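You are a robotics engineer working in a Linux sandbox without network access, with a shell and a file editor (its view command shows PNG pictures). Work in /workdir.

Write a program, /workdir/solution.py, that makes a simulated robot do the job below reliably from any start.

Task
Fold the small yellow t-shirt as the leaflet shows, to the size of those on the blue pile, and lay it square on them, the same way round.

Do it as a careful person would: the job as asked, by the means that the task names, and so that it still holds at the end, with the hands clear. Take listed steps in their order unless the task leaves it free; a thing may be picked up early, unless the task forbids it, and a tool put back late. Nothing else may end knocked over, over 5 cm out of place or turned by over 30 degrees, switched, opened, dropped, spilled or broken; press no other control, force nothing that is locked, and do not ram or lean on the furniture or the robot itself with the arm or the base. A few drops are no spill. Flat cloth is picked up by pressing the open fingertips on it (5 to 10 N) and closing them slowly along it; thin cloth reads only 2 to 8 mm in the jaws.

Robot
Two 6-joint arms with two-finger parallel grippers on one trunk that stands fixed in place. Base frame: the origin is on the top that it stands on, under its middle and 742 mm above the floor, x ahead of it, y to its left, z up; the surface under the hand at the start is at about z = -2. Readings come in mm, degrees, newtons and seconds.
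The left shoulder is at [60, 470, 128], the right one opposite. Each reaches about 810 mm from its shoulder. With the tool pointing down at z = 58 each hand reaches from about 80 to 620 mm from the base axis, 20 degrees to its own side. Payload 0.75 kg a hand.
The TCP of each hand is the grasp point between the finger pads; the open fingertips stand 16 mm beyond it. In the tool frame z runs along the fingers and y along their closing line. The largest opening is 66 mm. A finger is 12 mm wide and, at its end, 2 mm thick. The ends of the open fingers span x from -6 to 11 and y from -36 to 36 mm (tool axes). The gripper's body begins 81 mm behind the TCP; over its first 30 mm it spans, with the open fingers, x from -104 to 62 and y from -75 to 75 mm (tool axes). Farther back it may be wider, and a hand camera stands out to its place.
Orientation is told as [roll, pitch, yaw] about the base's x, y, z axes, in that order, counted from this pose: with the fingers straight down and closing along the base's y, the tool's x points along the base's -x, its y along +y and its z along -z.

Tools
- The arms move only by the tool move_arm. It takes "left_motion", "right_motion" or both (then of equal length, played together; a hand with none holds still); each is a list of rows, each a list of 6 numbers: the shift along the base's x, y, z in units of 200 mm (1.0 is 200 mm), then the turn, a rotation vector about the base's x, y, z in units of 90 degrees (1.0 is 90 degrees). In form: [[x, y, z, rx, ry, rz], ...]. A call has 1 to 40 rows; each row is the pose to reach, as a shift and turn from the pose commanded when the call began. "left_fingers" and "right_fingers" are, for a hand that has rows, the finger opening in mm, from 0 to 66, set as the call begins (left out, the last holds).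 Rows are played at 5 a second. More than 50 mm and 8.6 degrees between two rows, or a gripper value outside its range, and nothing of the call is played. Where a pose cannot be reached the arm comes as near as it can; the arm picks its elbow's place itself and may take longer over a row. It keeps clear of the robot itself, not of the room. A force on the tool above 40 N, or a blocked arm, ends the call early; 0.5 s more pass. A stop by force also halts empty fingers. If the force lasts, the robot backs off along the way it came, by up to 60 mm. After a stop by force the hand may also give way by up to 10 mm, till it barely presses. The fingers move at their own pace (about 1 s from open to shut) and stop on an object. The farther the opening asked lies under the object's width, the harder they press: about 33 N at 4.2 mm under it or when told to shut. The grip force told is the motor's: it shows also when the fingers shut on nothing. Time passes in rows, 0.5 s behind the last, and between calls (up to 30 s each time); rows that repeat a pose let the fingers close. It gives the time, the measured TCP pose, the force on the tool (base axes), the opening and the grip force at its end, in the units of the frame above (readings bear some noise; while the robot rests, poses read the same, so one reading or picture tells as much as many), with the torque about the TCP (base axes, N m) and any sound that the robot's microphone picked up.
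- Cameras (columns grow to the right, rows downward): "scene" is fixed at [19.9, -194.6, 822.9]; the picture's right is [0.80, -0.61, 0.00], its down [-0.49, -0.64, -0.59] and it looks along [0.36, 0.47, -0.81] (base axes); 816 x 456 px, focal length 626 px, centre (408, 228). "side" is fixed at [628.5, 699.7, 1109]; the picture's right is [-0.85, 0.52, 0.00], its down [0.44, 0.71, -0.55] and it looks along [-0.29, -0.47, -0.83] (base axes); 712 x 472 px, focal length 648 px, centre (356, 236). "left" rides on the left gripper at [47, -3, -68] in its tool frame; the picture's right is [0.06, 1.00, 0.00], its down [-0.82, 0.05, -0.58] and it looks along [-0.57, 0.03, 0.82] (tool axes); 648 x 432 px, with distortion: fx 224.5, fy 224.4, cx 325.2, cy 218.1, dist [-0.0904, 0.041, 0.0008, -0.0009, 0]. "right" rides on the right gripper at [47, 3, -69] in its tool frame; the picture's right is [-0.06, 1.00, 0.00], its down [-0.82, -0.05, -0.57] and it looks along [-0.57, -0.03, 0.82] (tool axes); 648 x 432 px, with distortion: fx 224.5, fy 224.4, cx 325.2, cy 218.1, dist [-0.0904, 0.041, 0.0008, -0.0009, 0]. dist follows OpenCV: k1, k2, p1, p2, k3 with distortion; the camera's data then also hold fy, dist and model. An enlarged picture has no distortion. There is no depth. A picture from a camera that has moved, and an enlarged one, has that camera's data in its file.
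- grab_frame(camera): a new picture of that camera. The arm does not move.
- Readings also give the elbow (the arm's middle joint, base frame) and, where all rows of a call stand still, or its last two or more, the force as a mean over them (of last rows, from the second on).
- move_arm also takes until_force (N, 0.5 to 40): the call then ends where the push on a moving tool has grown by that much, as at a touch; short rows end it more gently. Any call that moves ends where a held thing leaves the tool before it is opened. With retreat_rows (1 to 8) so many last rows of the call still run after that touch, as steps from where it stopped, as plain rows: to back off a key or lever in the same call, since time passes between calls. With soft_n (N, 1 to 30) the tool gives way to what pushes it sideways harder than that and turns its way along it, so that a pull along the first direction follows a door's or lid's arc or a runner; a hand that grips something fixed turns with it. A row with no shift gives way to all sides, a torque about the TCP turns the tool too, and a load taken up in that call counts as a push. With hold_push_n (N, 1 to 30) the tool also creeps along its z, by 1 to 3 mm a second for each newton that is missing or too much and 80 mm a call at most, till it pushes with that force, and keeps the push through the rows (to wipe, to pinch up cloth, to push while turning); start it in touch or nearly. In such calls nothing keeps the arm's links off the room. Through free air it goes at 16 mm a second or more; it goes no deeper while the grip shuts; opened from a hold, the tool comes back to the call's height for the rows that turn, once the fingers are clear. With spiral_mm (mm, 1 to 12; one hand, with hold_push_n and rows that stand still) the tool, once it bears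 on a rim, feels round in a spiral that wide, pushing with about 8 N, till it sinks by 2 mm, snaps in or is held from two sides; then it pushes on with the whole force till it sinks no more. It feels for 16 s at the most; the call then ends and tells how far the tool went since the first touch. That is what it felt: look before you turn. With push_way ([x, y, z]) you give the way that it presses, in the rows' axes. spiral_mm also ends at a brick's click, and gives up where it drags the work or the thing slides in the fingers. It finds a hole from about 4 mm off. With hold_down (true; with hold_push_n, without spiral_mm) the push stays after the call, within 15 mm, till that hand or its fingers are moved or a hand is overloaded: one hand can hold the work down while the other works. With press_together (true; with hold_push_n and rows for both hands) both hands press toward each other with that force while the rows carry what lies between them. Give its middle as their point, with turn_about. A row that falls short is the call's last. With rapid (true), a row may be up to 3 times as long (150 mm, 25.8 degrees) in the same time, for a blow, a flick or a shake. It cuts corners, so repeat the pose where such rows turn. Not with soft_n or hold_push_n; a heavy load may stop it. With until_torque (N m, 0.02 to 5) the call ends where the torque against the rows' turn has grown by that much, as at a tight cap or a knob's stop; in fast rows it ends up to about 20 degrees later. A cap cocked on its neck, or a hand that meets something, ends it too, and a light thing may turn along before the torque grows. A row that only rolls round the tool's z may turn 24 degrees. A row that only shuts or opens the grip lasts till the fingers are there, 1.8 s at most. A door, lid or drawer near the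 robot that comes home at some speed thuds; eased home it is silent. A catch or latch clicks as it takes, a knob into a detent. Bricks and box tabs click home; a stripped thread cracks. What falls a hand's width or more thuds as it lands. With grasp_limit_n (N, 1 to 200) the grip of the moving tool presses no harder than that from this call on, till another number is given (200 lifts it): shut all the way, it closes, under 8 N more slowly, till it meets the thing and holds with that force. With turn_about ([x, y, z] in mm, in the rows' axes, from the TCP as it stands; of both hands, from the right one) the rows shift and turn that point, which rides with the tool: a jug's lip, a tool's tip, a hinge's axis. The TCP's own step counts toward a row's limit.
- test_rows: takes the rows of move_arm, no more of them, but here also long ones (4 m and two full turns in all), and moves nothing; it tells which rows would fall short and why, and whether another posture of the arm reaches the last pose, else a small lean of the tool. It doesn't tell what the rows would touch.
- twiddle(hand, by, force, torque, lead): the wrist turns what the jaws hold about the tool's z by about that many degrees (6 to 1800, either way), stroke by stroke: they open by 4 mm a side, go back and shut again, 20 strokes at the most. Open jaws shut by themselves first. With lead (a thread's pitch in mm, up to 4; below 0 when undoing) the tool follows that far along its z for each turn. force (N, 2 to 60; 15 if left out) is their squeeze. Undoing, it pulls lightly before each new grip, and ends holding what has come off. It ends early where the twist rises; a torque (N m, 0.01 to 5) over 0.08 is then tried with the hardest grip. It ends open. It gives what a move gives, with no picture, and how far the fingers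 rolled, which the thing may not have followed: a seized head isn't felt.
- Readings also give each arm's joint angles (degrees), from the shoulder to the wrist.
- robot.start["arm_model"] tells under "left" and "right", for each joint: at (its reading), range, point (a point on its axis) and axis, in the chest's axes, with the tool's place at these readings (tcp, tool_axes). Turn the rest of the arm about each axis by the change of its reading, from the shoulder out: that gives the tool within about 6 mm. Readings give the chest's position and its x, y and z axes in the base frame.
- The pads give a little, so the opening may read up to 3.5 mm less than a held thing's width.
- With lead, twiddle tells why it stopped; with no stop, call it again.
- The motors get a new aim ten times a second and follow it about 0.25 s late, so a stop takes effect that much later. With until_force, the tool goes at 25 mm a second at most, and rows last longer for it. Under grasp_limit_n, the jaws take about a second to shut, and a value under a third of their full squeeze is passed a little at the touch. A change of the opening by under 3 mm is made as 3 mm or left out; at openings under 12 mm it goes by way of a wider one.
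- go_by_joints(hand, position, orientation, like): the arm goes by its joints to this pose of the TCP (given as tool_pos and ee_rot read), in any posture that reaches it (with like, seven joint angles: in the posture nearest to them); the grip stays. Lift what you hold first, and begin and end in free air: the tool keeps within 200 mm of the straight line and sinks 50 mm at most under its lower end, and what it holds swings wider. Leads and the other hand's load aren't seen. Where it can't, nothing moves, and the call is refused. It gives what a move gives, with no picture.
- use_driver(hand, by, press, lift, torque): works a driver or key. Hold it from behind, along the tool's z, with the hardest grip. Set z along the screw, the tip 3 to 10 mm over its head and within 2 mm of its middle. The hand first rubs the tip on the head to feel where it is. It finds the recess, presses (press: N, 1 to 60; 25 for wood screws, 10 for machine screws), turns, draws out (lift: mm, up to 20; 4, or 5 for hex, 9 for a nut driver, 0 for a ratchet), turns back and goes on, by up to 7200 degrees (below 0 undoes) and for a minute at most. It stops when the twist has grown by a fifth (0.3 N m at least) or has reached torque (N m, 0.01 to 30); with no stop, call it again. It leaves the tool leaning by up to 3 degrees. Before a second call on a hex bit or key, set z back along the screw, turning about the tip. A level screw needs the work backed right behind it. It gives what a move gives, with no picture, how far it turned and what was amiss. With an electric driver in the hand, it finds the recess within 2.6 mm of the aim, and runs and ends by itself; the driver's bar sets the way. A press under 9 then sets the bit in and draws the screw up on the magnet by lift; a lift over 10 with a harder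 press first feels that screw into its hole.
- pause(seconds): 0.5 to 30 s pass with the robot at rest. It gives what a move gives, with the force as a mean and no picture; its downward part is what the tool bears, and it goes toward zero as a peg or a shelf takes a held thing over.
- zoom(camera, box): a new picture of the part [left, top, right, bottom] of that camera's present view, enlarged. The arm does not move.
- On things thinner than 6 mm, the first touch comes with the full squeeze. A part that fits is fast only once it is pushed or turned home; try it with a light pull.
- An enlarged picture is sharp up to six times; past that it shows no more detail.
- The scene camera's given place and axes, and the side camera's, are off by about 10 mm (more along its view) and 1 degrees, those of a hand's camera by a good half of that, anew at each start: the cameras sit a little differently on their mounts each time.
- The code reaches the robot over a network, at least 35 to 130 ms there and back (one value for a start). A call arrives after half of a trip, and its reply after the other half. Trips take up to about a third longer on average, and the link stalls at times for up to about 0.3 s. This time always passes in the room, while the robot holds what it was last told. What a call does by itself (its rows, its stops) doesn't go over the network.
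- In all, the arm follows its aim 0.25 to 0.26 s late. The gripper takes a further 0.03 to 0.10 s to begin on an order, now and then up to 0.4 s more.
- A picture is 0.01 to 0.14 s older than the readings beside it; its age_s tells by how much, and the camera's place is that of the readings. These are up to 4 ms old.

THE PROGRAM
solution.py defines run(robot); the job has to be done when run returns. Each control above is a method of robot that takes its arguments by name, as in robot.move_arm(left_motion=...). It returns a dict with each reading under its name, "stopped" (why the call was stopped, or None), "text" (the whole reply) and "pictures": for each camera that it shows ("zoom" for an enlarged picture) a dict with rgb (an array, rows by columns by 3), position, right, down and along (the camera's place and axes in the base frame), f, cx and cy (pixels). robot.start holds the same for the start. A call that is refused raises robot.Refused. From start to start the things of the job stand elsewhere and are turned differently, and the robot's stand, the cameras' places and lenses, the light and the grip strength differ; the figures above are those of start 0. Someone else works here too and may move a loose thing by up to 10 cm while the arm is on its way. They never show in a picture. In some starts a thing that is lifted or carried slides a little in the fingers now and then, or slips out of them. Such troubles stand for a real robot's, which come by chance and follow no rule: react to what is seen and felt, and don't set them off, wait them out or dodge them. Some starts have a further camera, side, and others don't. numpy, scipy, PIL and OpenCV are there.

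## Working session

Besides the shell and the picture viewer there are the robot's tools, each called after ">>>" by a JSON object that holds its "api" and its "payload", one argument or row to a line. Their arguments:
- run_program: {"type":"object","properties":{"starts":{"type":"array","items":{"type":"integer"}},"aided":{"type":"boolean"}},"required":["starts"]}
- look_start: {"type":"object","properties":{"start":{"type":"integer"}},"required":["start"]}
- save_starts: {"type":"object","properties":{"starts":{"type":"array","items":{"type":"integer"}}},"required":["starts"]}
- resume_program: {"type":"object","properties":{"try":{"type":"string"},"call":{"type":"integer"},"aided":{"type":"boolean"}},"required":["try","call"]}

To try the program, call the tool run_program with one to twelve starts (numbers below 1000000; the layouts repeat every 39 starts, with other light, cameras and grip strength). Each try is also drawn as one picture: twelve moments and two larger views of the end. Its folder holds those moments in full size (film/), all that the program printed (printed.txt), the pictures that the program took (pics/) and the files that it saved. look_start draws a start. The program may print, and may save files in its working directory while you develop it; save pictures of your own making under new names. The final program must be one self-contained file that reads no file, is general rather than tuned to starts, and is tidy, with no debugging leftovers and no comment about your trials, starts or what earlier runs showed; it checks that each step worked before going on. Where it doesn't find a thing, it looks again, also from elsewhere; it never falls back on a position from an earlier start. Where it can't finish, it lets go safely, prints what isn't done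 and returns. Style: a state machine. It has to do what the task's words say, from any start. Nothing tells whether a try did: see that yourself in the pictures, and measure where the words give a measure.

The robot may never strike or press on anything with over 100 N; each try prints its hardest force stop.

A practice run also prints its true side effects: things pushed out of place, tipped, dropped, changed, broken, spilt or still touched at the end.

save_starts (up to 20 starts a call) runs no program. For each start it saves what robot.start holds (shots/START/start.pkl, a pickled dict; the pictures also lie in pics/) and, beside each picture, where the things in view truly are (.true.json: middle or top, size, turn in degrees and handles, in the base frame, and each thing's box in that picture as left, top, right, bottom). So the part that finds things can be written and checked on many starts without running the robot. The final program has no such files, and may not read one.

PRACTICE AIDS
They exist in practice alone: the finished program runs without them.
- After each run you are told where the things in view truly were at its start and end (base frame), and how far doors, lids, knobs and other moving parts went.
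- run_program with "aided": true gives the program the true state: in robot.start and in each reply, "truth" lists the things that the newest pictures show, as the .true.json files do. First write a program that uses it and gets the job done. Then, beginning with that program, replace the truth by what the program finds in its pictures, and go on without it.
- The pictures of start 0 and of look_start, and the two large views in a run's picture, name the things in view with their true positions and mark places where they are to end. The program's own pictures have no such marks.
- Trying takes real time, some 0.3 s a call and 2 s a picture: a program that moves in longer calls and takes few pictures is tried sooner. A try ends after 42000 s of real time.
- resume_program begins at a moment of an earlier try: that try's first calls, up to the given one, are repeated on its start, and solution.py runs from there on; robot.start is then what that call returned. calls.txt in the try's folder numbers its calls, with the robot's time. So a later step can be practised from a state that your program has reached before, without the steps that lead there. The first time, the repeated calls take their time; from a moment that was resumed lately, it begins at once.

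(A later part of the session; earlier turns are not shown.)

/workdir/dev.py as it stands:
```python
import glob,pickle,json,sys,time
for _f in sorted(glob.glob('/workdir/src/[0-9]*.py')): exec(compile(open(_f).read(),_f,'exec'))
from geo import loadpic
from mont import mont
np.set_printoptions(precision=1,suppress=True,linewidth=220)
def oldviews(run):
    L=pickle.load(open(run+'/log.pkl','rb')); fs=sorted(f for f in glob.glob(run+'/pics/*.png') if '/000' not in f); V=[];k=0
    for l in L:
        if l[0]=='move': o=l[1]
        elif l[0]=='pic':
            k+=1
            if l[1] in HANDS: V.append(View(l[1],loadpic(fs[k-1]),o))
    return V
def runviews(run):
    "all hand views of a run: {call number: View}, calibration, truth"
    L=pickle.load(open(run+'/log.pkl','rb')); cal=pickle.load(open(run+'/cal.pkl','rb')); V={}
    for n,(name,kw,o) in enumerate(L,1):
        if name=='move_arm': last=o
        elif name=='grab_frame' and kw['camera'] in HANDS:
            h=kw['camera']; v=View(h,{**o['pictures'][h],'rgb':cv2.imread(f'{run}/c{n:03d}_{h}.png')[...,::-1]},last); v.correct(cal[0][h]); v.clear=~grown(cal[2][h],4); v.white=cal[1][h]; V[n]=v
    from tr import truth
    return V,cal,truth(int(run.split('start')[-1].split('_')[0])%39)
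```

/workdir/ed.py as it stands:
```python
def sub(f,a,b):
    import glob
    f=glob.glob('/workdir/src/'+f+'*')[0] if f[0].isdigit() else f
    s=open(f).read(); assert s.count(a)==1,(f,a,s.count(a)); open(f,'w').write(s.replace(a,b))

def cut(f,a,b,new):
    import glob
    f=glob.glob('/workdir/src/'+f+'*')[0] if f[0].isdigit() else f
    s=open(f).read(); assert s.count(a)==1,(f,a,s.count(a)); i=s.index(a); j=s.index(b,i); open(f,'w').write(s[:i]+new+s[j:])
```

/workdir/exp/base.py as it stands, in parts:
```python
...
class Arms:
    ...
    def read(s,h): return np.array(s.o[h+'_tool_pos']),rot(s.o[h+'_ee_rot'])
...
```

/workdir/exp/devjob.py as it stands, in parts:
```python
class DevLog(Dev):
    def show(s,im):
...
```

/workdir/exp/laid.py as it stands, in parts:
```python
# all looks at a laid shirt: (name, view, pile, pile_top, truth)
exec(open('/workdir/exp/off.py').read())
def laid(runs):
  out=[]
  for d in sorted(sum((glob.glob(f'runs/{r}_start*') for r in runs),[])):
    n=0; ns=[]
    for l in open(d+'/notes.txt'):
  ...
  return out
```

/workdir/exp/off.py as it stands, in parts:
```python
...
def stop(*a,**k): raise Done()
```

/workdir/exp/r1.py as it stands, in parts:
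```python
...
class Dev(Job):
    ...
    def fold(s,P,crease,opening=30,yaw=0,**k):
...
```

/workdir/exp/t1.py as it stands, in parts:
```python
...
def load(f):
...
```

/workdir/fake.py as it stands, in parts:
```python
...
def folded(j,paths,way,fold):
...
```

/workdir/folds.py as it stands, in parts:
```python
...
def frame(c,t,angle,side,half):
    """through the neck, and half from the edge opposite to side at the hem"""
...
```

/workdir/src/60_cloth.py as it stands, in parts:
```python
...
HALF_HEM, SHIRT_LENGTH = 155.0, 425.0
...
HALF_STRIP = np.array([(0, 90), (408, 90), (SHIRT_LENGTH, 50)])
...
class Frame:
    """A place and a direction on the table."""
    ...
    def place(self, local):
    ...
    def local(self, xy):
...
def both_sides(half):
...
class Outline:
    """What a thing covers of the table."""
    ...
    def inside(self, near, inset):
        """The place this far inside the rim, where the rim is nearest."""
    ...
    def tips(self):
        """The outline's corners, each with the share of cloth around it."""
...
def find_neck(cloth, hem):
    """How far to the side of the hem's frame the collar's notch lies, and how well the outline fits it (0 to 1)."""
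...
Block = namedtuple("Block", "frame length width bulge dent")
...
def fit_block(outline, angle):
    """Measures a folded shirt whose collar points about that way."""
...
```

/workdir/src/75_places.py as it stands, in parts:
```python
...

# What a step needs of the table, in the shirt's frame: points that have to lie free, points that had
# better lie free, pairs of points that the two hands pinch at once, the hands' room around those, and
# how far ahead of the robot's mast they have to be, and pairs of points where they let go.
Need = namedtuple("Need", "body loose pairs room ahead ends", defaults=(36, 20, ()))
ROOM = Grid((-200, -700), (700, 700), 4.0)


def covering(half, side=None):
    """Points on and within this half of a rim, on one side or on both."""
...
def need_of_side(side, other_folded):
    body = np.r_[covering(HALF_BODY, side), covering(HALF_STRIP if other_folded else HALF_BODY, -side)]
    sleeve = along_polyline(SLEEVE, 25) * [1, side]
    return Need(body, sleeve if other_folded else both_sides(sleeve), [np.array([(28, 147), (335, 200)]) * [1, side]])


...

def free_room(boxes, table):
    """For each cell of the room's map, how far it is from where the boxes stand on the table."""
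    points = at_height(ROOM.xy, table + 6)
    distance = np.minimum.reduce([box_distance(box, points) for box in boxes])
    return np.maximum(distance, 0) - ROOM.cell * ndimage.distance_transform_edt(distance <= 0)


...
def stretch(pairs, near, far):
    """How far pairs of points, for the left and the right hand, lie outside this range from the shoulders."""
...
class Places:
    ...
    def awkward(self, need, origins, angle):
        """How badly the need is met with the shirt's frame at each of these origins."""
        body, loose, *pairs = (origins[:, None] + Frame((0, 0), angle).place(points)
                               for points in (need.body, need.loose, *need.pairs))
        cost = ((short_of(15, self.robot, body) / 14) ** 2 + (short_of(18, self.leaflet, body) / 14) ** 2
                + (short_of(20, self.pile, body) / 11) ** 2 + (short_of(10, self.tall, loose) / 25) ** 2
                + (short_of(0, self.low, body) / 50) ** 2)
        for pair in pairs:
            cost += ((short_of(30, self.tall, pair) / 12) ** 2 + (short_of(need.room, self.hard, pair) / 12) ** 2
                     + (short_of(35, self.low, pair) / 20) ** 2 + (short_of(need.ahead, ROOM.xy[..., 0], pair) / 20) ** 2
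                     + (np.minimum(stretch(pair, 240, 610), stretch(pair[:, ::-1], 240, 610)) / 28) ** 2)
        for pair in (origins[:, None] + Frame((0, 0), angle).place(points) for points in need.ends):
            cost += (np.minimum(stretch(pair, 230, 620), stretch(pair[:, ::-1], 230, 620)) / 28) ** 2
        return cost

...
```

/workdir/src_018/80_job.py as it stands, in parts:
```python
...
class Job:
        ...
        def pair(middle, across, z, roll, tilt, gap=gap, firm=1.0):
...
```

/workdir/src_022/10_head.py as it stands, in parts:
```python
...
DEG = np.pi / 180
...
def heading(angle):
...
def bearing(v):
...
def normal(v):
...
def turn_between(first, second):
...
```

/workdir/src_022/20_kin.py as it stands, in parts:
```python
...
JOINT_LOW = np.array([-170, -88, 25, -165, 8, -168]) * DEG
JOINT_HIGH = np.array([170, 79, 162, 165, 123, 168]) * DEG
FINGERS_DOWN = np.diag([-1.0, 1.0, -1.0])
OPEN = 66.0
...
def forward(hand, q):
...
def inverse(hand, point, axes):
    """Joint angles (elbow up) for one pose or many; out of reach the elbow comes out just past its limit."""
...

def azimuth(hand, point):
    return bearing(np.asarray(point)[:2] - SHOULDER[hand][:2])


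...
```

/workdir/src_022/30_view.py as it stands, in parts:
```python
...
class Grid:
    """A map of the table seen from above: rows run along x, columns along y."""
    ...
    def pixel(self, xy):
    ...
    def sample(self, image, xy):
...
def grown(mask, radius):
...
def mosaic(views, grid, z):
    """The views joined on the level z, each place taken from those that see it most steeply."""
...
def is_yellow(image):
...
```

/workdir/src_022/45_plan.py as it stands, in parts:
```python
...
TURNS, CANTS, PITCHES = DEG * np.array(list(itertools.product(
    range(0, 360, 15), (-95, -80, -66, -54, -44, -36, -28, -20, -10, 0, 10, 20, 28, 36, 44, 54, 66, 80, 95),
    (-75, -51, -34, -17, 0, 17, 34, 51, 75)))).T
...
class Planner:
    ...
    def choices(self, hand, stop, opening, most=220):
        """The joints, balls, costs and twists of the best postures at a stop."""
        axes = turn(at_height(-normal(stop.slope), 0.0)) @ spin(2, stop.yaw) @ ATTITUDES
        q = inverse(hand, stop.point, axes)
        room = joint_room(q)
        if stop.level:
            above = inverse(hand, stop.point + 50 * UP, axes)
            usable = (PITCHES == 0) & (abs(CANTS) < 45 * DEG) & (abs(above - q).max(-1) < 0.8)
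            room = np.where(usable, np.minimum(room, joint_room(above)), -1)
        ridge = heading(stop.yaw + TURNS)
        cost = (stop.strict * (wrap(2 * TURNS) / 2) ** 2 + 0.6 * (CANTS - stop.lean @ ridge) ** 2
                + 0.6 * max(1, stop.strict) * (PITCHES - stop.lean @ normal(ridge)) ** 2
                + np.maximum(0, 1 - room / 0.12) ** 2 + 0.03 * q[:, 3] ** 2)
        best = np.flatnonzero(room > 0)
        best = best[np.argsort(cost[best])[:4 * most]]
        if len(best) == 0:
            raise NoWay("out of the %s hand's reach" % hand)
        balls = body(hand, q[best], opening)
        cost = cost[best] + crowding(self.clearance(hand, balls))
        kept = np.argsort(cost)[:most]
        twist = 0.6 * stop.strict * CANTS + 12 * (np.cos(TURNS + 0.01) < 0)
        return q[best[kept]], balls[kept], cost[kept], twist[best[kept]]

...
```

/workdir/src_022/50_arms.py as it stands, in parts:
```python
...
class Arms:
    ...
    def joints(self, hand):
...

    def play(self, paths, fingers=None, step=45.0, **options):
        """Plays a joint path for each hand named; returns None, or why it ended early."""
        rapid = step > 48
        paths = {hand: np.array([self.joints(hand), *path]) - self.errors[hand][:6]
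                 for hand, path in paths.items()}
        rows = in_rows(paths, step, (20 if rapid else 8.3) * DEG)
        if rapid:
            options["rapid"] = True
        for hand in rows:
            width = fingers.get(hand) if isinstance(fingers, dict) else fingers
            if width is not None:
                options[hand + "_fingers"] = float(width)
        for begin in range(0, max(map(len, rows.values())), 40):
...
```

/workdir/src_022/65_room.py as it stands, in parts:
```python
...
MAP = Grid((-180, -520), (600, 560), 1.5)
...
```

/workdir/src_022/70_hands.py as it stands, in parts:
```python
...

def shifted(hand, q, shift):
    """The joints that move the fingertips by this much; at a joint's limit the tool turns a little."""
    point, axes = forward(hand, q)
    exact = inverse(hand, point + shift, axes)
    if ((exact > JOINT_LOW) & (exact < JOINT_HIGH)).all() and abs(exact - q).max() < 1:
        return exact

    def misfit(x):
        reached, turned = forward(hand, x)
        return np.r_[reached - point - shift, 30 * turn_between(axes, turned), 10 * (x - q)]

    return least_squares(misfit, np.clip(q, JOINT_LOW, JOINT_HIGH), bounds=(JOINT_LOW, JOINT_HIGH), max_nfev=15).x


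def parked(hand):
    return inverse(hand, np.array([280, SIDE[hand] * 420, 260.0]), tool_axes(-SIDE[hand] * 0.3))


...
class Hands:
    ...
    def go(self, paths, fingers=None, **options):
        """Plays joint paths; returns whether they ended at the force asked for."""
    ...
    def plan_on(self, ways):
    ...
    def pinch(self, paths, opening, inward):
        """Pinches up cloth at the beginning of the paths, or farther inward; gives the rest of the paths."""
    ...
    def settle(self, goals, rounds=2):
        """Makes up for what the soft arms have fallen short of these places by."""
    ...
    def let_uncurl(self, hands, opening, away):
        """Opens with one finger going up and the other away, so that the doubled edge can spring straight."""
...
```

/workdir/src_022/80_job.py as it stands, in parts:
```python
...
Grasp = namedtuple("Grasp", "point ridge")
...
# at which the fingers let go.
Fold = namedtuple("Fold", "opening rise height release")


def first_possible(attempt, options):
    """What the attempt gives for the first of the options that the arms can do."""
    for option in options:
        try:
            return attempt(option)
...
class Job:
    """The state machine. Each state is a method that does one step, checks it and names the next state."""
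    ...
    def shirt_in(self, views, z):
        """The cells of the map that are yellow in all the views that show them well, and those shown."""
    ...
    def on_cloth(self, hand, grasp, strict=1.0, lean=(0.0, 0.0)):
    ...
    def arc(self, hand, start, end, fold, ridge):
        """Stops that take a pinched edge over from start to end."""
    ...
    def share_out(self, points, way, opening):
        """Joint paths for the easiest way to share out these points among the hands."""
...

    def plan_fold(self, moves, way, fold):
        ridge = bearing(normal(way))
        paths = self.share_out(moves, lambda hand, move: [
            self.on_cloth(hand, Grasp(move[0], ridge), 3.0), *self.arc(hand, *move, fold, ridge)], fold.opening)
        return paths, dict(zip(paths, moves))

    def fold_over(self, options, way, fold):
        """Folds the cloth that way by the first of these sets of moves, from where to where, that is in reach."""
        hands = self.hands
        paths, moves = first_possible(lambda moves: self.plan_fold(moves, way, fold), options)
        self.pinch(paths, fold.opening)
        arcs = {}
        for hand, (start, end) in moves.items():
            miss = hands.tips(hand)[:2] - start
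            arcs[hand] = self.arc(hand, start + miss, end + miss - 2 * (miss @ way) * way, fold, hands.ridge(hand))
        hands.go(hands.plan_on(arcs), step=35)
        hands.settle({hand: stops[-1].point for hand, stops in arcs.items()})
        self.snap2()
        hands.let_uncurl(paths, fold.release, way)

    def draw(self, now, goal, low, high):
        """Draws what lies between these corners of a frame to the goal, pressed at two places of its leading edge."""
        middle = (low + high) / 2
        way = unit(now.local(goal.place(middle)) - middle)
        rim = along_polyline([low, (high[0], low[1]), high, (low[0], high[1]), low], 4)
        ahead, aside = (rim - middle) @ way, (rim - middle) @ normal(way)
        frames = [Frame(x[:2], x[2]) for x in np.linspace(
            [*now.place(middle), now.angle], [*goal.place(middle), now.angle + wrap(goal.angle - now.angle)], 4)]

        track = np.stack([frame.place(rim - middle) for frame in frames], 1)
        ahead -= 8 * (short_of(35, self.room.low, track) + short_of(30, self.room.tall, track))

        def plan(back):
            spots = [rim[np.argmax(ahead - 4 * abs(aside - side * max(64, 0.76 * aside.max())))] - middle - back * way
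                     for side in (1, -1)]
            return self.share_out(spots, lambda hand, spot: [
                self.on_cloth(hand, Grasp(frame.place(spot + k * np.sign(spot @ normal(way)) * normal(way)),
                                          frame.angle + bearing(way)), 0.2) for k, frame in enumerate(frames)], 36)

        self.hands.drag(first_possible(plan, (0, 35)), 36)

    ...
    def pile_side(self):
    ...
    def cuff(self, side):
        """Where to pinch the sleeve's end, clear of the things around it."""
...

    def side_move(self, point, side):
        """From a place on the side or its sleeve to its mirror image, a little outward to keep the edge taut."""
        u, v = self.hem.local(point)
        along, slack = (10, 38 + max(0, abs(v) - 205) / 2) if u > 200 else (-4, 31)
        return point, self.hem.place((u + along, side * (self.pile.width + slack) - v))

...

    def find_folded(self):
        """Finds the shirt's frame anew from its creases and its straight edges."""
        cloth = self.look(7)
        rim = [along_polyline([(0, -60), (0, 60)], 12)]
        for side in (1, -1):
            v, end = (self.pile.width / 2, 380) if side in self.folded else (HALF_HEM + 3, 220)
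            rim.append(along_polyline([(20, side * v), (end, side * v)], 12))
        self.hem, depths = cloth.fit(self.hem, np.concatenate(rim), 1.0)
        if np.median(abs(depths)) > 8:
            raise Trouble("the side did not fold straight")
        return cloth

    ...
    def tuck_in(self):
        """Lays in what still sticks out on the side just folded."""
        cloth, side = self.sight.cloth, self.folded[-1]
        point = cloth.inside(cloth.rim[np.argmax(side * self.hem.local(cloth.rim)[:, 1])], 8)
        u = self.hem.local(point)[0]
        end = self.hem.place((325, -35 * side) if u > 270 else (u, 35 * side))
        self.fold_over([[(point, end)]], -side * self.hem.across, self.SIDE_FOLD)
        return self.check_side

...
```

```bash
cd /workdir && python3 summ.py 022 | grep -v "slide\|NOTE pile\|NOTE end\|side \[.\?1\]" | cut -c1-150; python3 fin.py 022
```

```text
1366 
    165 NOTE side [ 1 -1] [84 83 85 84 86 88 89] [-56 -64 -79 -85 -85 -92 -93] [ -7 428] 
    177 NOTE side [ 1 -1] [85 85 85 86 86 88 90] [-54 -63 -78 -85 -87 -94 -97] [ -6 430] 
    189 BLOCK strip [488 -22] 179.2 [429 170 13 20] 
    206 BLOCK packet [325 -6] -178.0 [227 180 2 3] 
    208 BLOCK laid [ 1 -14] 5.4 [205 189 2 4] [ 109 -247 3] [ 112 -245 2] [ 111 -257 -1] [53] uncurl 
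    218 BLOCK laid [ 3 -13] 5.4 [213 190 4 6] [ 108 -247 4] [ 112 -246 2] [ 111 -257 -1] [53] square_up 
    236 BLOCK laid [ 1 -6] 2.4 [210 189 2 7] [ 108 -247 3] [ 112 -246 2] [ 111 -257 -1] [53] square_up 
    252 BLOCK laid [ 0 -6] 2.8 [210 189 2 9] [ 109 -247 2] [ 112 -246 2] [ 111 -257 -1] [52] finish
1367 
    144 NOTE side [ 1 -1] [45 62 82 87 91 91 88] [-89 -88 -84 -88 -89 -92 -92] [ -5 410] 
    155 BLOCK strip [61 -9] -10.7 [410 172 11 30] 
    171 BLOCK packet [188 -34] -7.2 [237 184 3 3] 
    173 BLOCK laid [ -2 128] -44.0 [295 157 20 32] [219 208 171] [212 209 172] [215 220 170] [46] take_off
1369 
    144 NOTE side [ 1 -1] [84 79 75 77 80 85 81] [-76 -76 -78 -83 -79 -77 -75] [ -9 419] 
    155 NOTE side [ 1 -1] [76 77 79 79 79 80 83] [-80 -77 -77 -81 -79 -79 -80] [ -7 432] 
    167 BLOCK strip [485 72] 178.3 [430 158 10 3] 
    185 BLOCK packet [327 103] 178.9 [227 165 6 4] 
    187 BLOCK laid [ 0 -9] 3.1 [215 184 10 10] [ 123 -215 8] [ 123 -211 7] [ 125 -213 5] [47] uncurl 
    196 BLOCK laid [ 1 -8] 2.8 [214 184 9 10] [ 122 -217 8] [ 123 -212 7] [ 125 -213 5] [47] square_up 
    210 BLOCK laid [ 2 -2] -0.1 [211 184 12 10] [ 124 -215 8] [ 124 -211 7] [ 126 -213 5] [49] finish
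1370 
    182 NOTE side [ 1 -1] [85 88 90 90 91 92 91] [-55 -83 -85 -90 -91 -95 -98] [ -1 429] 
    195 NOTE side [ 1 -1] [89 91 95 91 93 94 96] [-103 -94 -89 -93 -92 -95 -96] [ -3 426] 
    208 BLOCK strip [480 47] 175.5 [426 186 11 16] 
    219 BLOCK packet [326 85] 174.1 [223 191 27 10] [219 carry_to_pile the folds did not give the pile's size]
1371 
    123 NOTE side [ 1 -1] [83 85 89 90 88 87 80] [-96 -91 -87 -86 -84 -91 -90] [ -6 431] 
    133 NOTE side [ 1 -1] [83 86 90 89 86 87 83] [-95 -89 -86 -86 -86 -88 -83] [ -5 426] 
    145 BLOCK strip [457 136] -177.7 [425 173 8 5] 
    163 BLOCK packet [316 137] -177.2 [227 177 1 4] 
    165 BLOCK laid [ 0 -8] 4.1 [212 185 4 5] [ 264 -236 -7] [ 269 -236 -9] [ 266 -248 -11] [51] uncurl 
    171 BLOCK laid [ 1 -8] 3.7 [213 183 3 5] [ 262 -236 -7] [ 269 -236 -9] [ 266 -248 -11] [49] square_up 
    186 BLOCK laid [ 2 -5] 2.3 [212 184 4 6] [ 262 -235 -7] [ 269 -236 -9] [ 266 -248 -11] [43] square_up 
    200 BLOCK laid [ 0 -5] 1.8 [212 184 4 7] [ 262 -234 -7] [ 269 -236 -9] [ 266 -248 -11] [43] finish
1372 
    158 NOTE side [ 1 -1] [80 77 76 76 74 75 72] [-85 -80 -76 -76 -75 -74 -73] [ -8 433] 
    166 NOTE side [ 1 -1] [77 77 77 77 76 77 75] [-84 -75 -78 -77 -77 -73 -80] [ -7 428] 
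    178 BLOCK strip [419 192] -173.2 [426 153 9 4] 
    195 BLOCK packet [306 165] -175.5 [220 163 4 3] 
    197 BLOCK laid [ 0 -9] 3.6 [210 175 5 7] [ 86 -192 14] [ 89 -189 13] [ 92 -193 11] [48] uncurl 
    206 BLOCK laid [ 1 -6] 2.2 [208 176 4 6] [ 86 -192 15] [ 89 -189 13] [ 92 -193 11] [48] square_up 
    217 BLOCK laid [ 2 -5] 0.9 [207 174 6 8] [ 86 -192 16] [ 89 -189 13] [ 92 -193 11] [47] square_up 
    230 BLOCK laid [ 2 -1] -1.3 [206 172 6 8] [ 86 -190 15] [ 89 -189 13] [ 92 -193 11] [47] finish
1376 
    161 NOTE side [ 1 -1] [85 88 82 78 83 85 82] [-74 -76 -84 -85 -84 -80 -75] [ -5 425] 
    171 NOTE side [ 1 -1] [78 82 84 80 80 86 78] [-80 -79 -83 -82 -82 -81 -82] [ -4 430] 
    183 BLOCK strip [502 11] -169.3 [430 163 4 6] 
    201 BLOCK packet [326 -17] -166.1 [219 164 6 5] 
    203 BLOCK laid [-12 1] -2.4 [216 183 2 9] [ 204 -252 11] [ 212 -255 8] [ 209 -257 8] [49] uncurl 
    212 BLOCK laid [-12 0] -2.8 [216 184 2 8] [ 203 -253 10] [ 212 -255 8] [ 209 -257 8] [48] square_up 
    225 BLOCK laid [-15 0] -2.3 [219 186 3 9] [ 213 -251 10] [ 221 -255 8] [ 217 -256 8] [49] square_up 
    239 BLOCK laid [-15 -3] -1.3 [220 186 3 11] [ 223 -251 10] [ 231 -255 8] [ 227 -256 8] [49] finish
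1377 
    199 NOTE side [ 1 -1] [91 88 82 76 77 79 79] [-79 -80 -80 -78 -72 -67 -62] [-10 418] 
    212 NOTE side [ 1 -1] [81 82 81 79 77 74 67] [-88 -83 -82 -79 -78 -78 -78] [ -3 426] 
    224 BLOCK strip [438 99] 174.8 [425 157 11 11] 
    241 BLOCK packet [326 121] 174.8 [228 157 4 6] 
    243 BLOCK laid [ 0 -2] -0.9 [218 171 3 5] [ 158 -212 -4] [ 169 -208 -3] [ 167 -217 -5] [49] uncurl 
    252 BLOCK laid [ 1 -2] -0.6 [216 170 3 6] [ 158 -212 -4] [ 169 -208 -3] [ 167 -217 -5] [47] square_up 
    265 BLOCK laid [ 0 -1] -1.1 [215 171 5 7] [ 159 -211 -5] [ 169 -209 -2] [ 168 -217 -5] [46] square_up 
    278 BLOCK laid [0 0] -2.3 [216 171 5 10] [ 162 -211 -5] [ 171 -210 -1] [ 170 -218 -4] [46] finish
1382 
1385 
    163 NOTE side [ 1 -1] [81 82 86 85 85 85 84] [ -55 -58 -69 -82 -89 -97 -102] [ -8 429] 
    176 NOTE side [ 1 -1] [76 81 89 88 87 89 88] [-54 -59 -69 -84 -89 -95 -95] [-12 420] 
    188 BLOCK strip [464 18] 164.0 [420 167 14 21] 
    205 BLOCK packet [322 76] 161.3 [223 179 2 19] 
    207 BLOCK laid [ 1 -3] 0.2 [210 184 3 6] [ 142 -247 -15] [ 153 -246 -15] [ 149 -252 -17] [50] uncurl 
    217 BLOCK laid [ 2 -2] -0.5 [213 183 3 5] [ 142 -250 -16] [ 153 -248 -16] [ 148 -253 -18] [49] finish
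1388 
    161 NOTE side [ 1 -1] [85 89 92 93 91 94 95] [-64 -67 -84 -91 -92 -95 -96] [-10 429] 
    174 NOTE side [ 1 -1] [83 88 90 91 88 92 93] [-71 -74 -85 -90 -89 -92 -94] [ -9 438] 
    185 BLOCK strip [485 -49] 174.0 [438 177 12 15] 
    202 BLOCK packet [309 -33] 174.6 [227 186 4 2] 
    204 BLOCK laid [ 0 -3] 2.6 [216 193 1 3] [ 105 -238 -18] [ 106 -237 -19] [ 100 -240 -21] [49] uncurl 
    213 BLOCK laid [0 1] 0.3 [218 195 2 2] [ 104 -238 -17] [ 106 -237 -19] [ 100 -240 -21] [42] square_up 
    229 BLOCK laid [2 0] -1.0 [217 189 2 6] [ 104 -238 -17] [ 106 -237 -19] [ 100 -240 -21] [41] square_up 
    245 BLOCK laid [0 0] -1.1 [218 189 2 6] [ 105 -237 -18] [ 106 -237 -19] [ 100 -240 -21] [43] finish
1395 
    168 NOTE side [ 1 -1] [84 79 72 68 70 75 76] [-68 -72 -74 -75 -72 -68 -62] [ -2 418] 
    182 NOTE side [ 1 -1] [77 77 75 71 72 73 73] [-76 -74 -73 -72 -73 -72 -70] [ -3 428] 
    194 BLOCK strip [477 83] 178.0 [427 145 4 3] 
    199 BLOCK packet [319 100] -179.5 [218 148 3 5] [199 carry_to_pile the folds did not give the pile's size]
1366 c [-20  -5  14] corners [-109  -84] [ 86 -82] [64 98] [-118   75] hem [79 46] [ 70 -21] neck [84  3  2] top 46.0
1367 c [-38  37   5] corners [  8 -91] [ 96 -44] [-55 180] [-169  119] hem [-90 109] [-49 174] neck [90 -4  1] top 39.0
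1369 c [-15  -8  13] corners [-105  -81] [  88 -102] [73 97] [-107   70] hem [ 67 102] [ 83 -24] neck [82  2  9] top 40.0
1371 c [-20  -4  14] corners [-115  -87] [ 87 -85] [ 73 102] [-119   79] hem [88 69] [ 73 -40] neck [76  6  7] top 37.0
1372 c [-12  -2  13] corners [-96 -82] [106 -89] [90 93] [-113   61] hem [94 35] [ 96 -31] neck [77 30 18] top 39.0
1376 c [-35  -2  12] corners [-135  -76] [ 82 -80] [88 89] [-131   76] hem [80 25] [ 73 -16] neck [52 13  6] top 37.0
1377 c [-15  -4  13] corners [-125  -63] [ 77 -92] [90 83] [-94  86] hem [98 31] [ 75 -42] neck [82 -8  6] top 37.0
1385 c [-16  -6  15] corners [-110  -97] [ 80 -93] [78 82] [-96  86] hem [98 44] [78 -5] neck [ 82 -12  14] top 41.0
1388 c [-15  -3  13] corners [-108  -86] [102 -81] [98 88] [-112   82] hem [84 82] [ 68 -26] neck [82 -8  6] top 37.0
```

```bash
cd /workdir && cat > /tmp/e2.py <<'E'
from ed import sub,cut
# joint limits of the readings
cut('70','def shifted(','def parked','')
sub('20','def azimuth(','''def shifted(hand, q, shift, offsets=0.0):
    """The joints that move the fingertips by this much; at a joint's limit the tool turns a little."""
    point, axes = forward(hand, q)
    exact, low, high = inverse(hand, point + shift, axes), JOINT_LOW + offsets, JOINT_HIGH + offsets
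    if ((exact > low) & (exact < high)).all() and abs(exact - q).max() < 1:
        return exact

    def misfit(x):
        reached, turned = forward(hand, x)
        return np.r_[reached - point - shift, 30 * turn_between(axes, turned), 10 * (x - q)]

    return least_squares(misfit, np.clip(q, low, high), bounds=(low, high), max_nfev=15).x


def azimuth(''')
sub('20','FINGERS_DOWN = np.diag','WRIST_STOPS = np.array([172, 123.5, 172]) * DEG\nFINGERS_DOWN = np.diag')
sub('50','''    def play(self''','''    def as_read(self, hand, q):
        """The readings that go with these joints, with the wrist kept off its stops."""
        offsets = self.errors[hand][:6]
        return (shifted(hand, q, 0.0, offsets) if (abs(q - offsets)[3:] > WRIST_STOPS).any() else q) - offsets

    def play(self''')
sub('50','''np.array([self.joints(hand), *path]) - self.errors[hand][:6]
''','''np.array([inverse(hand, *self.command[hand]), *(self.as_read(hand, q) for q in path)])
''')
sub('45','twist = 0.6 * stop.strict * CANTS','twist = 0.6 * min(stop.strict, 3) * CANTS')
sub('45','0.6 * max(1, stop.strict) *','0.6 * np.clip(stop.strict, 1, 3) *')
# places
cut('75','# What a step needs','ROOM = Grid','''# What a step needs of the table, in the shirt's frame: points that have to lie free, points that had
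# better lie free, pairs of points that the two hands pinch at once, how far from a shoulder the two may
# be, the hands' room around them, how far ahead of the robot's mast they have to be, and pairs of
# points where the hands let go.
Need = namedtuple("Need", "body loose pairs far room ahead ends", defaults=((610, 610), 36, 20, ()))
''')
cut('75','    return Need(body, sleeve if','def free_room','''    if other_folded:
        return Need(body, sleeve, [np.array([(28, 147), (335, 225)]) * [1, side]], (580, 665))
    return Need(body, both_sides(sleeve), [np.array([(28, 147), (335, 200)]) * [1, side]])


NEED_OF_HEM = Need(covering(HALF_STRIP), HALF_STRIP, [both_sides((9, 64))],
                   room=42, ahead=30, ends=[both_sides((380, 68))])
NEED_OF_PACKET = Need(covering(np.maximum(HALF_STRIP, [205, 0])), HALF_STRIP[1:], [both_sides((400, 64))],
                      room=70, ahead=105)


''')
sub('75','''                     + (np.minimum(stretch(pair, 240, 610), stretch(pair[:, ::-1], 240, 610)) / 28) ** 2)''',
'''                     + (np.minimum(*(stretch(pair[:, ::k], 240, need.far[::k]) for k in (1, -1))) / 28) ** 2)''')
# folds
sub('80','''Fold = namedtuple("Fold", "opening rise height release")
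''','''Fold = namedtuple("Fold", "opening rise height release")
SIDE_FOLD, HEM_FOLD = Fold(32, 0.5, 18, 50), Fold(32, 0.6, 30, 50)

# One hand's part in a fold: from where to where, how much it matters that the jaws close along the
# fold's way, and how much sooner the hand has to stop if they close across it.
Move = namedtuple("Move", "start end strict shortening", defaults=(3.0, 0.0))
''')
cut('80','    def plan_fold(','    def draw(self','''    def plan_fold(self, moves, way, fold):
        ridge = bearing(normal(way))
        paths = self.share_out(moves, lambda hand, move: [
            self.on_cloth(hand, Grasp(move.start, ridge), move.strict),
            *self.arc(hand, move.start, move.end, fold, ridge)], fold.opening)
        return paths, dict(zip(paths, moves))

    def fold_over(self, options, way, fold):
        """Folds the cloth that way by the first of these sets of moves that is in reach."""
        hands = self.hands
        paths, moves = first_possible(lambda moves: self.plan_fold(moves, way, fold), options)
        self.pinch(paths, fold.opening)
        arcs = {}
        for hand, move in moves.items():
            miss, ridge = hands.tips(hand)[:2] - move.start, hands.ridge(hand)
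            sooner = 2 * (miss @ way) + move.shortening * (heading(ridge) @ way) ** 2
            arcs[hand] = self.arc(hand, move.start + miss, move.end + miss - sooner * way, fold, ridge)
        hands.go(hands.plan_on(arcs), step=35)
        hands.settle({hand: stops[-1].point for hand, stops in arcs.items()})
        hands.let_uncurl(paths, fold.release, way)

''')
cut('80','    def side_move(','    def find_folded','''    def neck(self, frame):
        """How far to the side of this frame, which lies at the hem, the neck is; None if its notch does not show."""
        aside, likeness = find_neck(self.sight.cloth, frame)
        on_table = self.far_edge.local(frame.place((SHIRT_LENGTH, 0)))[0] < 25
        return aside if likeness > 0.72 and on_table else None

    def middle_line(self):
        """Where across the hem's frame the strip is to have its middle, near the hem and at the sleeves."""
        neck = self.neck(self.hem)
        if not self.folded:
            return 0.0, 0.85 * (neck or 0.0)
        side = self.folded[0]
        u, v = self.hem.local(self.sight.cloth.rim).T
        low, high = (side * np.clip((side * v)[abs(u - at) < 15].max(initial=0) - half, -25, 25)
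                     for at, half in ((50, 82), (335, 87)))
        return low, high if neck is None else (high + neck) / 2

    def fold_side(self):
        """Folds one side in by the hem's corner and the cuff, beginning with the side next to the pile."""
        self.undone = "the sides are not folded in"
        cloth, hem = self.sight.cloth, self.hem
        side = -self.folded[0] if self.folded else self.pile_side()
        low, high = self.middle_line()

        def mirrored(point, middle, outward, slack):
            u, v = hem.local(point)
            return point, hem.place((u + outward, 2 * middle + side * (self.pile.width + slack) - v))

        corner = Move(*mirrored(cloth.inside(hem.place((28, side * HALF_HEM)), 8), low, -4, 31), strict=20)
        cuffs = [Move(*mirrored(point, high, 10, 40), shortening=66)
                 for point in np.linspace(self.cuff(side), hem.place((335, side * 150)), 4)]
        self.fold_over([[cuff, corner] for cuff in cuffs], -side * hem.across, SIDE_FOLD)
        self.folded.append(side)
        return self.check_side

''')
sub('80','[[(point, end)]], -side * self.hem.across, self.SIDE_FOLD','[[Move(point, end)]], -side * self.hem.across, SIDE_FOLD')
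E
PYTHONPATH=. python3 /tmp/e2.py && python3 folds.py 022 | cut -c1-200
```

```text
1 1366/122 L( 15 141 j-13)>( 13  57 j-13 z19) w2.6 R(320 187 j  0)>(333  27 j  1 z18) w4.8 tip 191 corner 149> 21 slid -18 -9 [79 80 79 81 85]
1 1367/ 94 L( 23 139 j  0)>( 19  62 j  1 z17) w2.4 R(327 235 j 30)>(341  -5 j 30 z 9) w2.4 tip 233 corner 148> 15 slid -9 -13 [65 84 87 85 89]
1 1369/104 L( 13 148 j-14)>( 10  62 j-14 z19) w2.3 R(328 215 j-45)>(337   8 j-44 z11) w2.6 tip 230 corner 158> 11 slid -25  2 [70 75 76 79 86]
1 1370/132 L( 15 140 j-14)>( 14  60 j-13 z20) w4.1 R(319 191 j  1)>(334  34 j 16 z16) w3.7 tip 194 corner 122> 19 slid -14 -3 [ 88  92  92  97 103]
1 1371/ 83 L( 16 150 j-15)>( 12  60 j-15 z16) w3.5 R(319 190 j  0)>(330  26 j  0 z14) w3.5 tip 175 corner 141> 12 slid -19 -9 [77 80 83 84 86]
1 1372/122 L( 14 140 j  2)>( 15  54 j  2 z19) w3.1 R(286 211 j 18)>(308  23 j 18 z16) w3.6 tip 239 corner 146>  8 slid -15 -7 [73 75 82 89 95]
1 1376/121 L(  9 152 j-11)>( 12  54 j-11 z26) w1.9 R(326 221 j  2)>(346  24 j  2 z14) w1.9 tip 233 corner 156> 11 slid -30 -3 [ 80  72  74  90 103]
1 1377/160 L( 34 153 j -3)>( 26  55 j -3 z19) w2.2 R(340 190 j 11)>(338 -10 j 25 z11) w2.9 tip 176 corner 152> 18 slid -12 12 [85 86 83 78 71]
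1 1385/122 L( 14 146 j-14)>( 11  55 j-13 z22) w3.2 R(315 208 j  0)>(328  12 j 15 z10) w3.0 tip 220 corner 155> 34 slid -15 -10 [83 85 84 85 88]
1 1388/120 R( 37 153 j -2)>( 29  63 j 12 z18) w2.3 L(310 217 j -1)>(313  -6 j -1 z15) w2.6 tip 225 corner 169> 39 slid -5 -10 [98 92 92 88 88]
1 1395/122 L( 15 150 j-16)>(  8  62 j-16 z14) w4.6 R(321 215 j-16)>(325  -7 j-31 z16) w2.3 tip 232 corner 151> 25 slid -18 -13 [78 82 76 76 77]
2 1366/149 R( 15 151 j-31)>( 10  63 j-30 z16) w2.9 L(308 235 j  0)>(319  -4 j  0 z15) w3.2 tip 249 corner 151> 33 slid -8 -14 [62 81 83 88 92]
2 1367/126 L( 39 159 j-45)>( 36  49 j-30 z19) w2.7 R(340 234 j  0)>(351  -2 j  0 z15) w1.8 tip 245 corner 159>  2 slid -14 -16 [73 74 81 87 92]
2 1369/129 L( 20 158 j -2)>( 14  85 j -2 z20) w2.3 R(310 248 j-62)>(306  -7 j-62 z10) w3.5 tip 244 corner 160> 12 slid -38 28 [76 78 80 76 71]
2 1370/163 R( 24 146 j-46)>( 16  66 j-45 z11) w3.7 L(305 230 j -2)>(306 -16 j -2 z15) w2.2 tip 246 corner 165> 95 slid  0 -21 [90 85 84 83 84]
2 1371/108 L( 30 143 j -2)>( 24  77 j -2 z13) w2.4 R(282 215 j-31)>(282  -3 j-46 z12) w2.2 tip 211 corner 152> 61 slid -18 -5 [99 88 85 82 81]
2 1372/146 L( 26 147 j -3)>( 17  83 j -3 z17) w3.6 R(320 215 j-66)>(313 -14 j-65 z13) w3.9 tip 249 corner 171> 45 slid -17 -8 [87 72 63 55 49]
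2 1376/146 L( 37 168 j -5)>( 25  83 j -5 z18) w3.3 R(332 236 j-51)>(314 -16 j-51 z13) w2.6 tip 253 corner 184> 37 slid -12 26 [97 96 89 76 65]
2 1377/184 L( 15 136 j  1)>( 14  66 j  1 z16) w2.5 R(307 241 j-58)>(325  -1 j-58 z 7) w2.5 tip 248 corner 149> 29 slid -23 35 [85 86 86 80 75]
2 1385/147 R( 23 159 j-46)>( 17  59 j-45 z13) w2.8 L(325 235 j  0)>(334   0 j  0 z13) w3.7 tip 251 corner 158> 52 slid -13 -15 [58 66 80 87 94]
2 1388/144 R( 19 144 j-28)>( 17  52 j-28 z11) w3.0 L(315 239 j  1)>(332  -1 j  1 z14) w4.2 tip 246 corner 147> 38 slid -3 -17 [ 57  80  91  96 102]
2 1395/154 L( 15 148 j  0)>( 11  67 j  0 z16) w2.3 R(300 236 j-45)>(310   6 j-44 z10) w3.8 tip 246 corner 164>-10 slid -22 12 [65 70 70 68 63]
```

```bash
cd /workdir && cat > exp/l2.py <<'E'
exec(open('/workdir/exp/laid.py').read())
R=[]
for name,view,pile,top,T,V in laid(sys.argv[1:]):
    z=top+20
    try: b=fit_block(Outline(MAP,convex(Job.shirt_in(_J,[view],z)[0])),pile.frame.angle)
    except Trouble: continue
    y=[t for t in T if 'yellow' in t['name']][0]
    R.append((name,np.float16(mosaic([view],MAP,z)),b.frame.origin,b.frame.angle,b[1:],b.frame.local(y['neck'])))
pickle.dump(R,open('exp/laid.pkl','wb'))
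E
python3 exp/l2.py 021 022
python3 -c "
from ed import sub
sub('65','def convex(mask):','''def find_collar(image, block):
    \"\"\"How far from a folded shirt's middle the dark arcs of its collar lie, and how plainly they show.\"\"\"
    shade = np.log(image[..., 0] + 0.02)
    dark = np.clip(cv2.GaussianBlur(shade, (0, 0), 3) - cv2.GaussianBlur(shade, (0, 0), 0.8), -0.04, 0.04) / 0.04
    dark *= grown(is_yellow(image), -2)
    tried = np.array(list(itertools.product(range(-14, 15, 2), range(-44, 45, 2), range(36, 57, 5), range(42, 59, 4))))
    arc = heading(np.linspace(115, 245, 21) * DEG).T
    plainness = np.mean([MAP.sample(dark, block.frame.place(tried[:, None, :2] + (block.length, 0)
                                                            + (tried[:, None, 2:] - band) * arc))
                         for band in (0, 11)], (0, 2))
    return tried[plainness.argmax(), 1], plainness.max()


def convex(mask):''')"
cat > exp/l3.py <<'E'
exec(open('/workdir/exp/off.py').read())
ims=[]
for name,im,o,a,b,t in pickle.load(open('exp/laid.pkl','rb')):
    im=np.float32(im); b=Block(Frame(o,a),*b); v,p=find_collar(im,b)
    back=Block(Frame(b.frame.place((b.length,0)),a+np.pi),*b[1:]); print(name,v,int(t[1]),'%.2f'%p,'back %.2f'%find_collar(im,back)[1],end=' | ')
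    G=Grid((b.length-80,-100),(b.length+10,100),1); x=np.uint8(np.clip(cv2.remap(im,np.float32(MAP.pixel(b.frame.place(G.xy))),None,cv2.INTER_CUBIC)*230,0,255))[::-1,::-1,::-1][:90,:200].copy()
    cv2.circle(x,(int(100-t[1]),20),2,(0,0,255),-1); cv2.circle(x,(int(100-v),10),2,(255,0,0),-1); cv2.putText(x,name+' %.2f'%p,(2,86),0,.4,(0,0,255),1); ims.append(x)
while len(ims)%6: ims.append(ims[0]*0)
cv2.imwrite('v/a.png',np.vstack([np.hstack(ims[i:i+6]) for i in range(0,len(ims),6)]))
E
time python3 exp/l3.py
```

```text
1327/167 32 18 0.18 back 0.22 | 1327/171 34 17 0.17 back 0.21 | 1327/175 30 18 0.17 back 0.20 | 1330/173 24 24 0.37 back 0.14 | 1330/179 24 26 0.33 back 0.22 | 1330/184 28 27 0.32 back 0.19 | 1338/179 0 21 0.36 back 0.15 | 1338/188 10 15 0.38 back 0.15 | 1338/193 -4 12 0.32 back 0.13 | 1346/215 30 38 0.18 back 0.16 | 1346/224 8 6 0.33 back 0.35 | 1346/228 8 7 0.31 back 0.31 | 1347/212 -38 -28 0.39 back 0.18 | 1347/219 -32 -29 0.30 back 0.19 | 1347/223 -36 -28 0.30 back 0.20 | 1350/202 44 45 0.21 back 0.35 | 1350/206 44 45 0.21 back 0.34 | 1350/210 44 47 0.17 back 0.36 | 1366/208 -2 -1 0.28 back 0.17 | 1366/218 -2 -3 0.27 back 0.16 | 1366/236 2 0 0.23 back 0.13 | 1366/252 0 0 0.23 back 0.12 | 1367/173 -24 51 0.19 back 0.29 | 1369/187 16 3 0.25 back 0.15 | 1369/196 4 5 0.43 back 0.16 | 1369/210 16 7 0.24 back 0.14 | 1371/165 -6 3 0.26 back 0.14 | 1371/171 2 3 0.31 back 0.15 | 1371/186 -2 3 0.30 back 0.15 | 1371/200 0 2 0.29 back 0.15 | 1372/197 44 36 0.29 back 0.24 | 1372/206 44 32 0.22 back 0.20 | 1372/217 42 32 0.25 back 0.20 | 1372/230 42 32 0.34 back 0.28 | 1376/203 20 12 0.27 back 0.23 | 1376/212 18 12 0.26 back 0.22 | 1376/225 18 12 0.36 back 0.29 | 1376/239 18 13 0.42 back 0.21 | 1377/243 2 7 0.45 back 0.08 | 1377/252 -2 9 0.35 back 0.09 | 1377/265 4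 9 0.28 back 0.12 | 1377/278 2 8 0.23 back 0.12 | 1385/207 0 -2 0.34 back 0.13 | 1385/217 0 -1 0.30 back 0.13 | 1388/204 -8 -8 0.49 back 0.22 | 1388/213 -4 -8 0.48 back 0.21 | 1388/229 -4 -1 0.50 back 0.18 | 1388/245 -2 -4 0.50 back 0.24 | 
real	0m4.698s
user	0m4.476s
sys	0m0.415s
```

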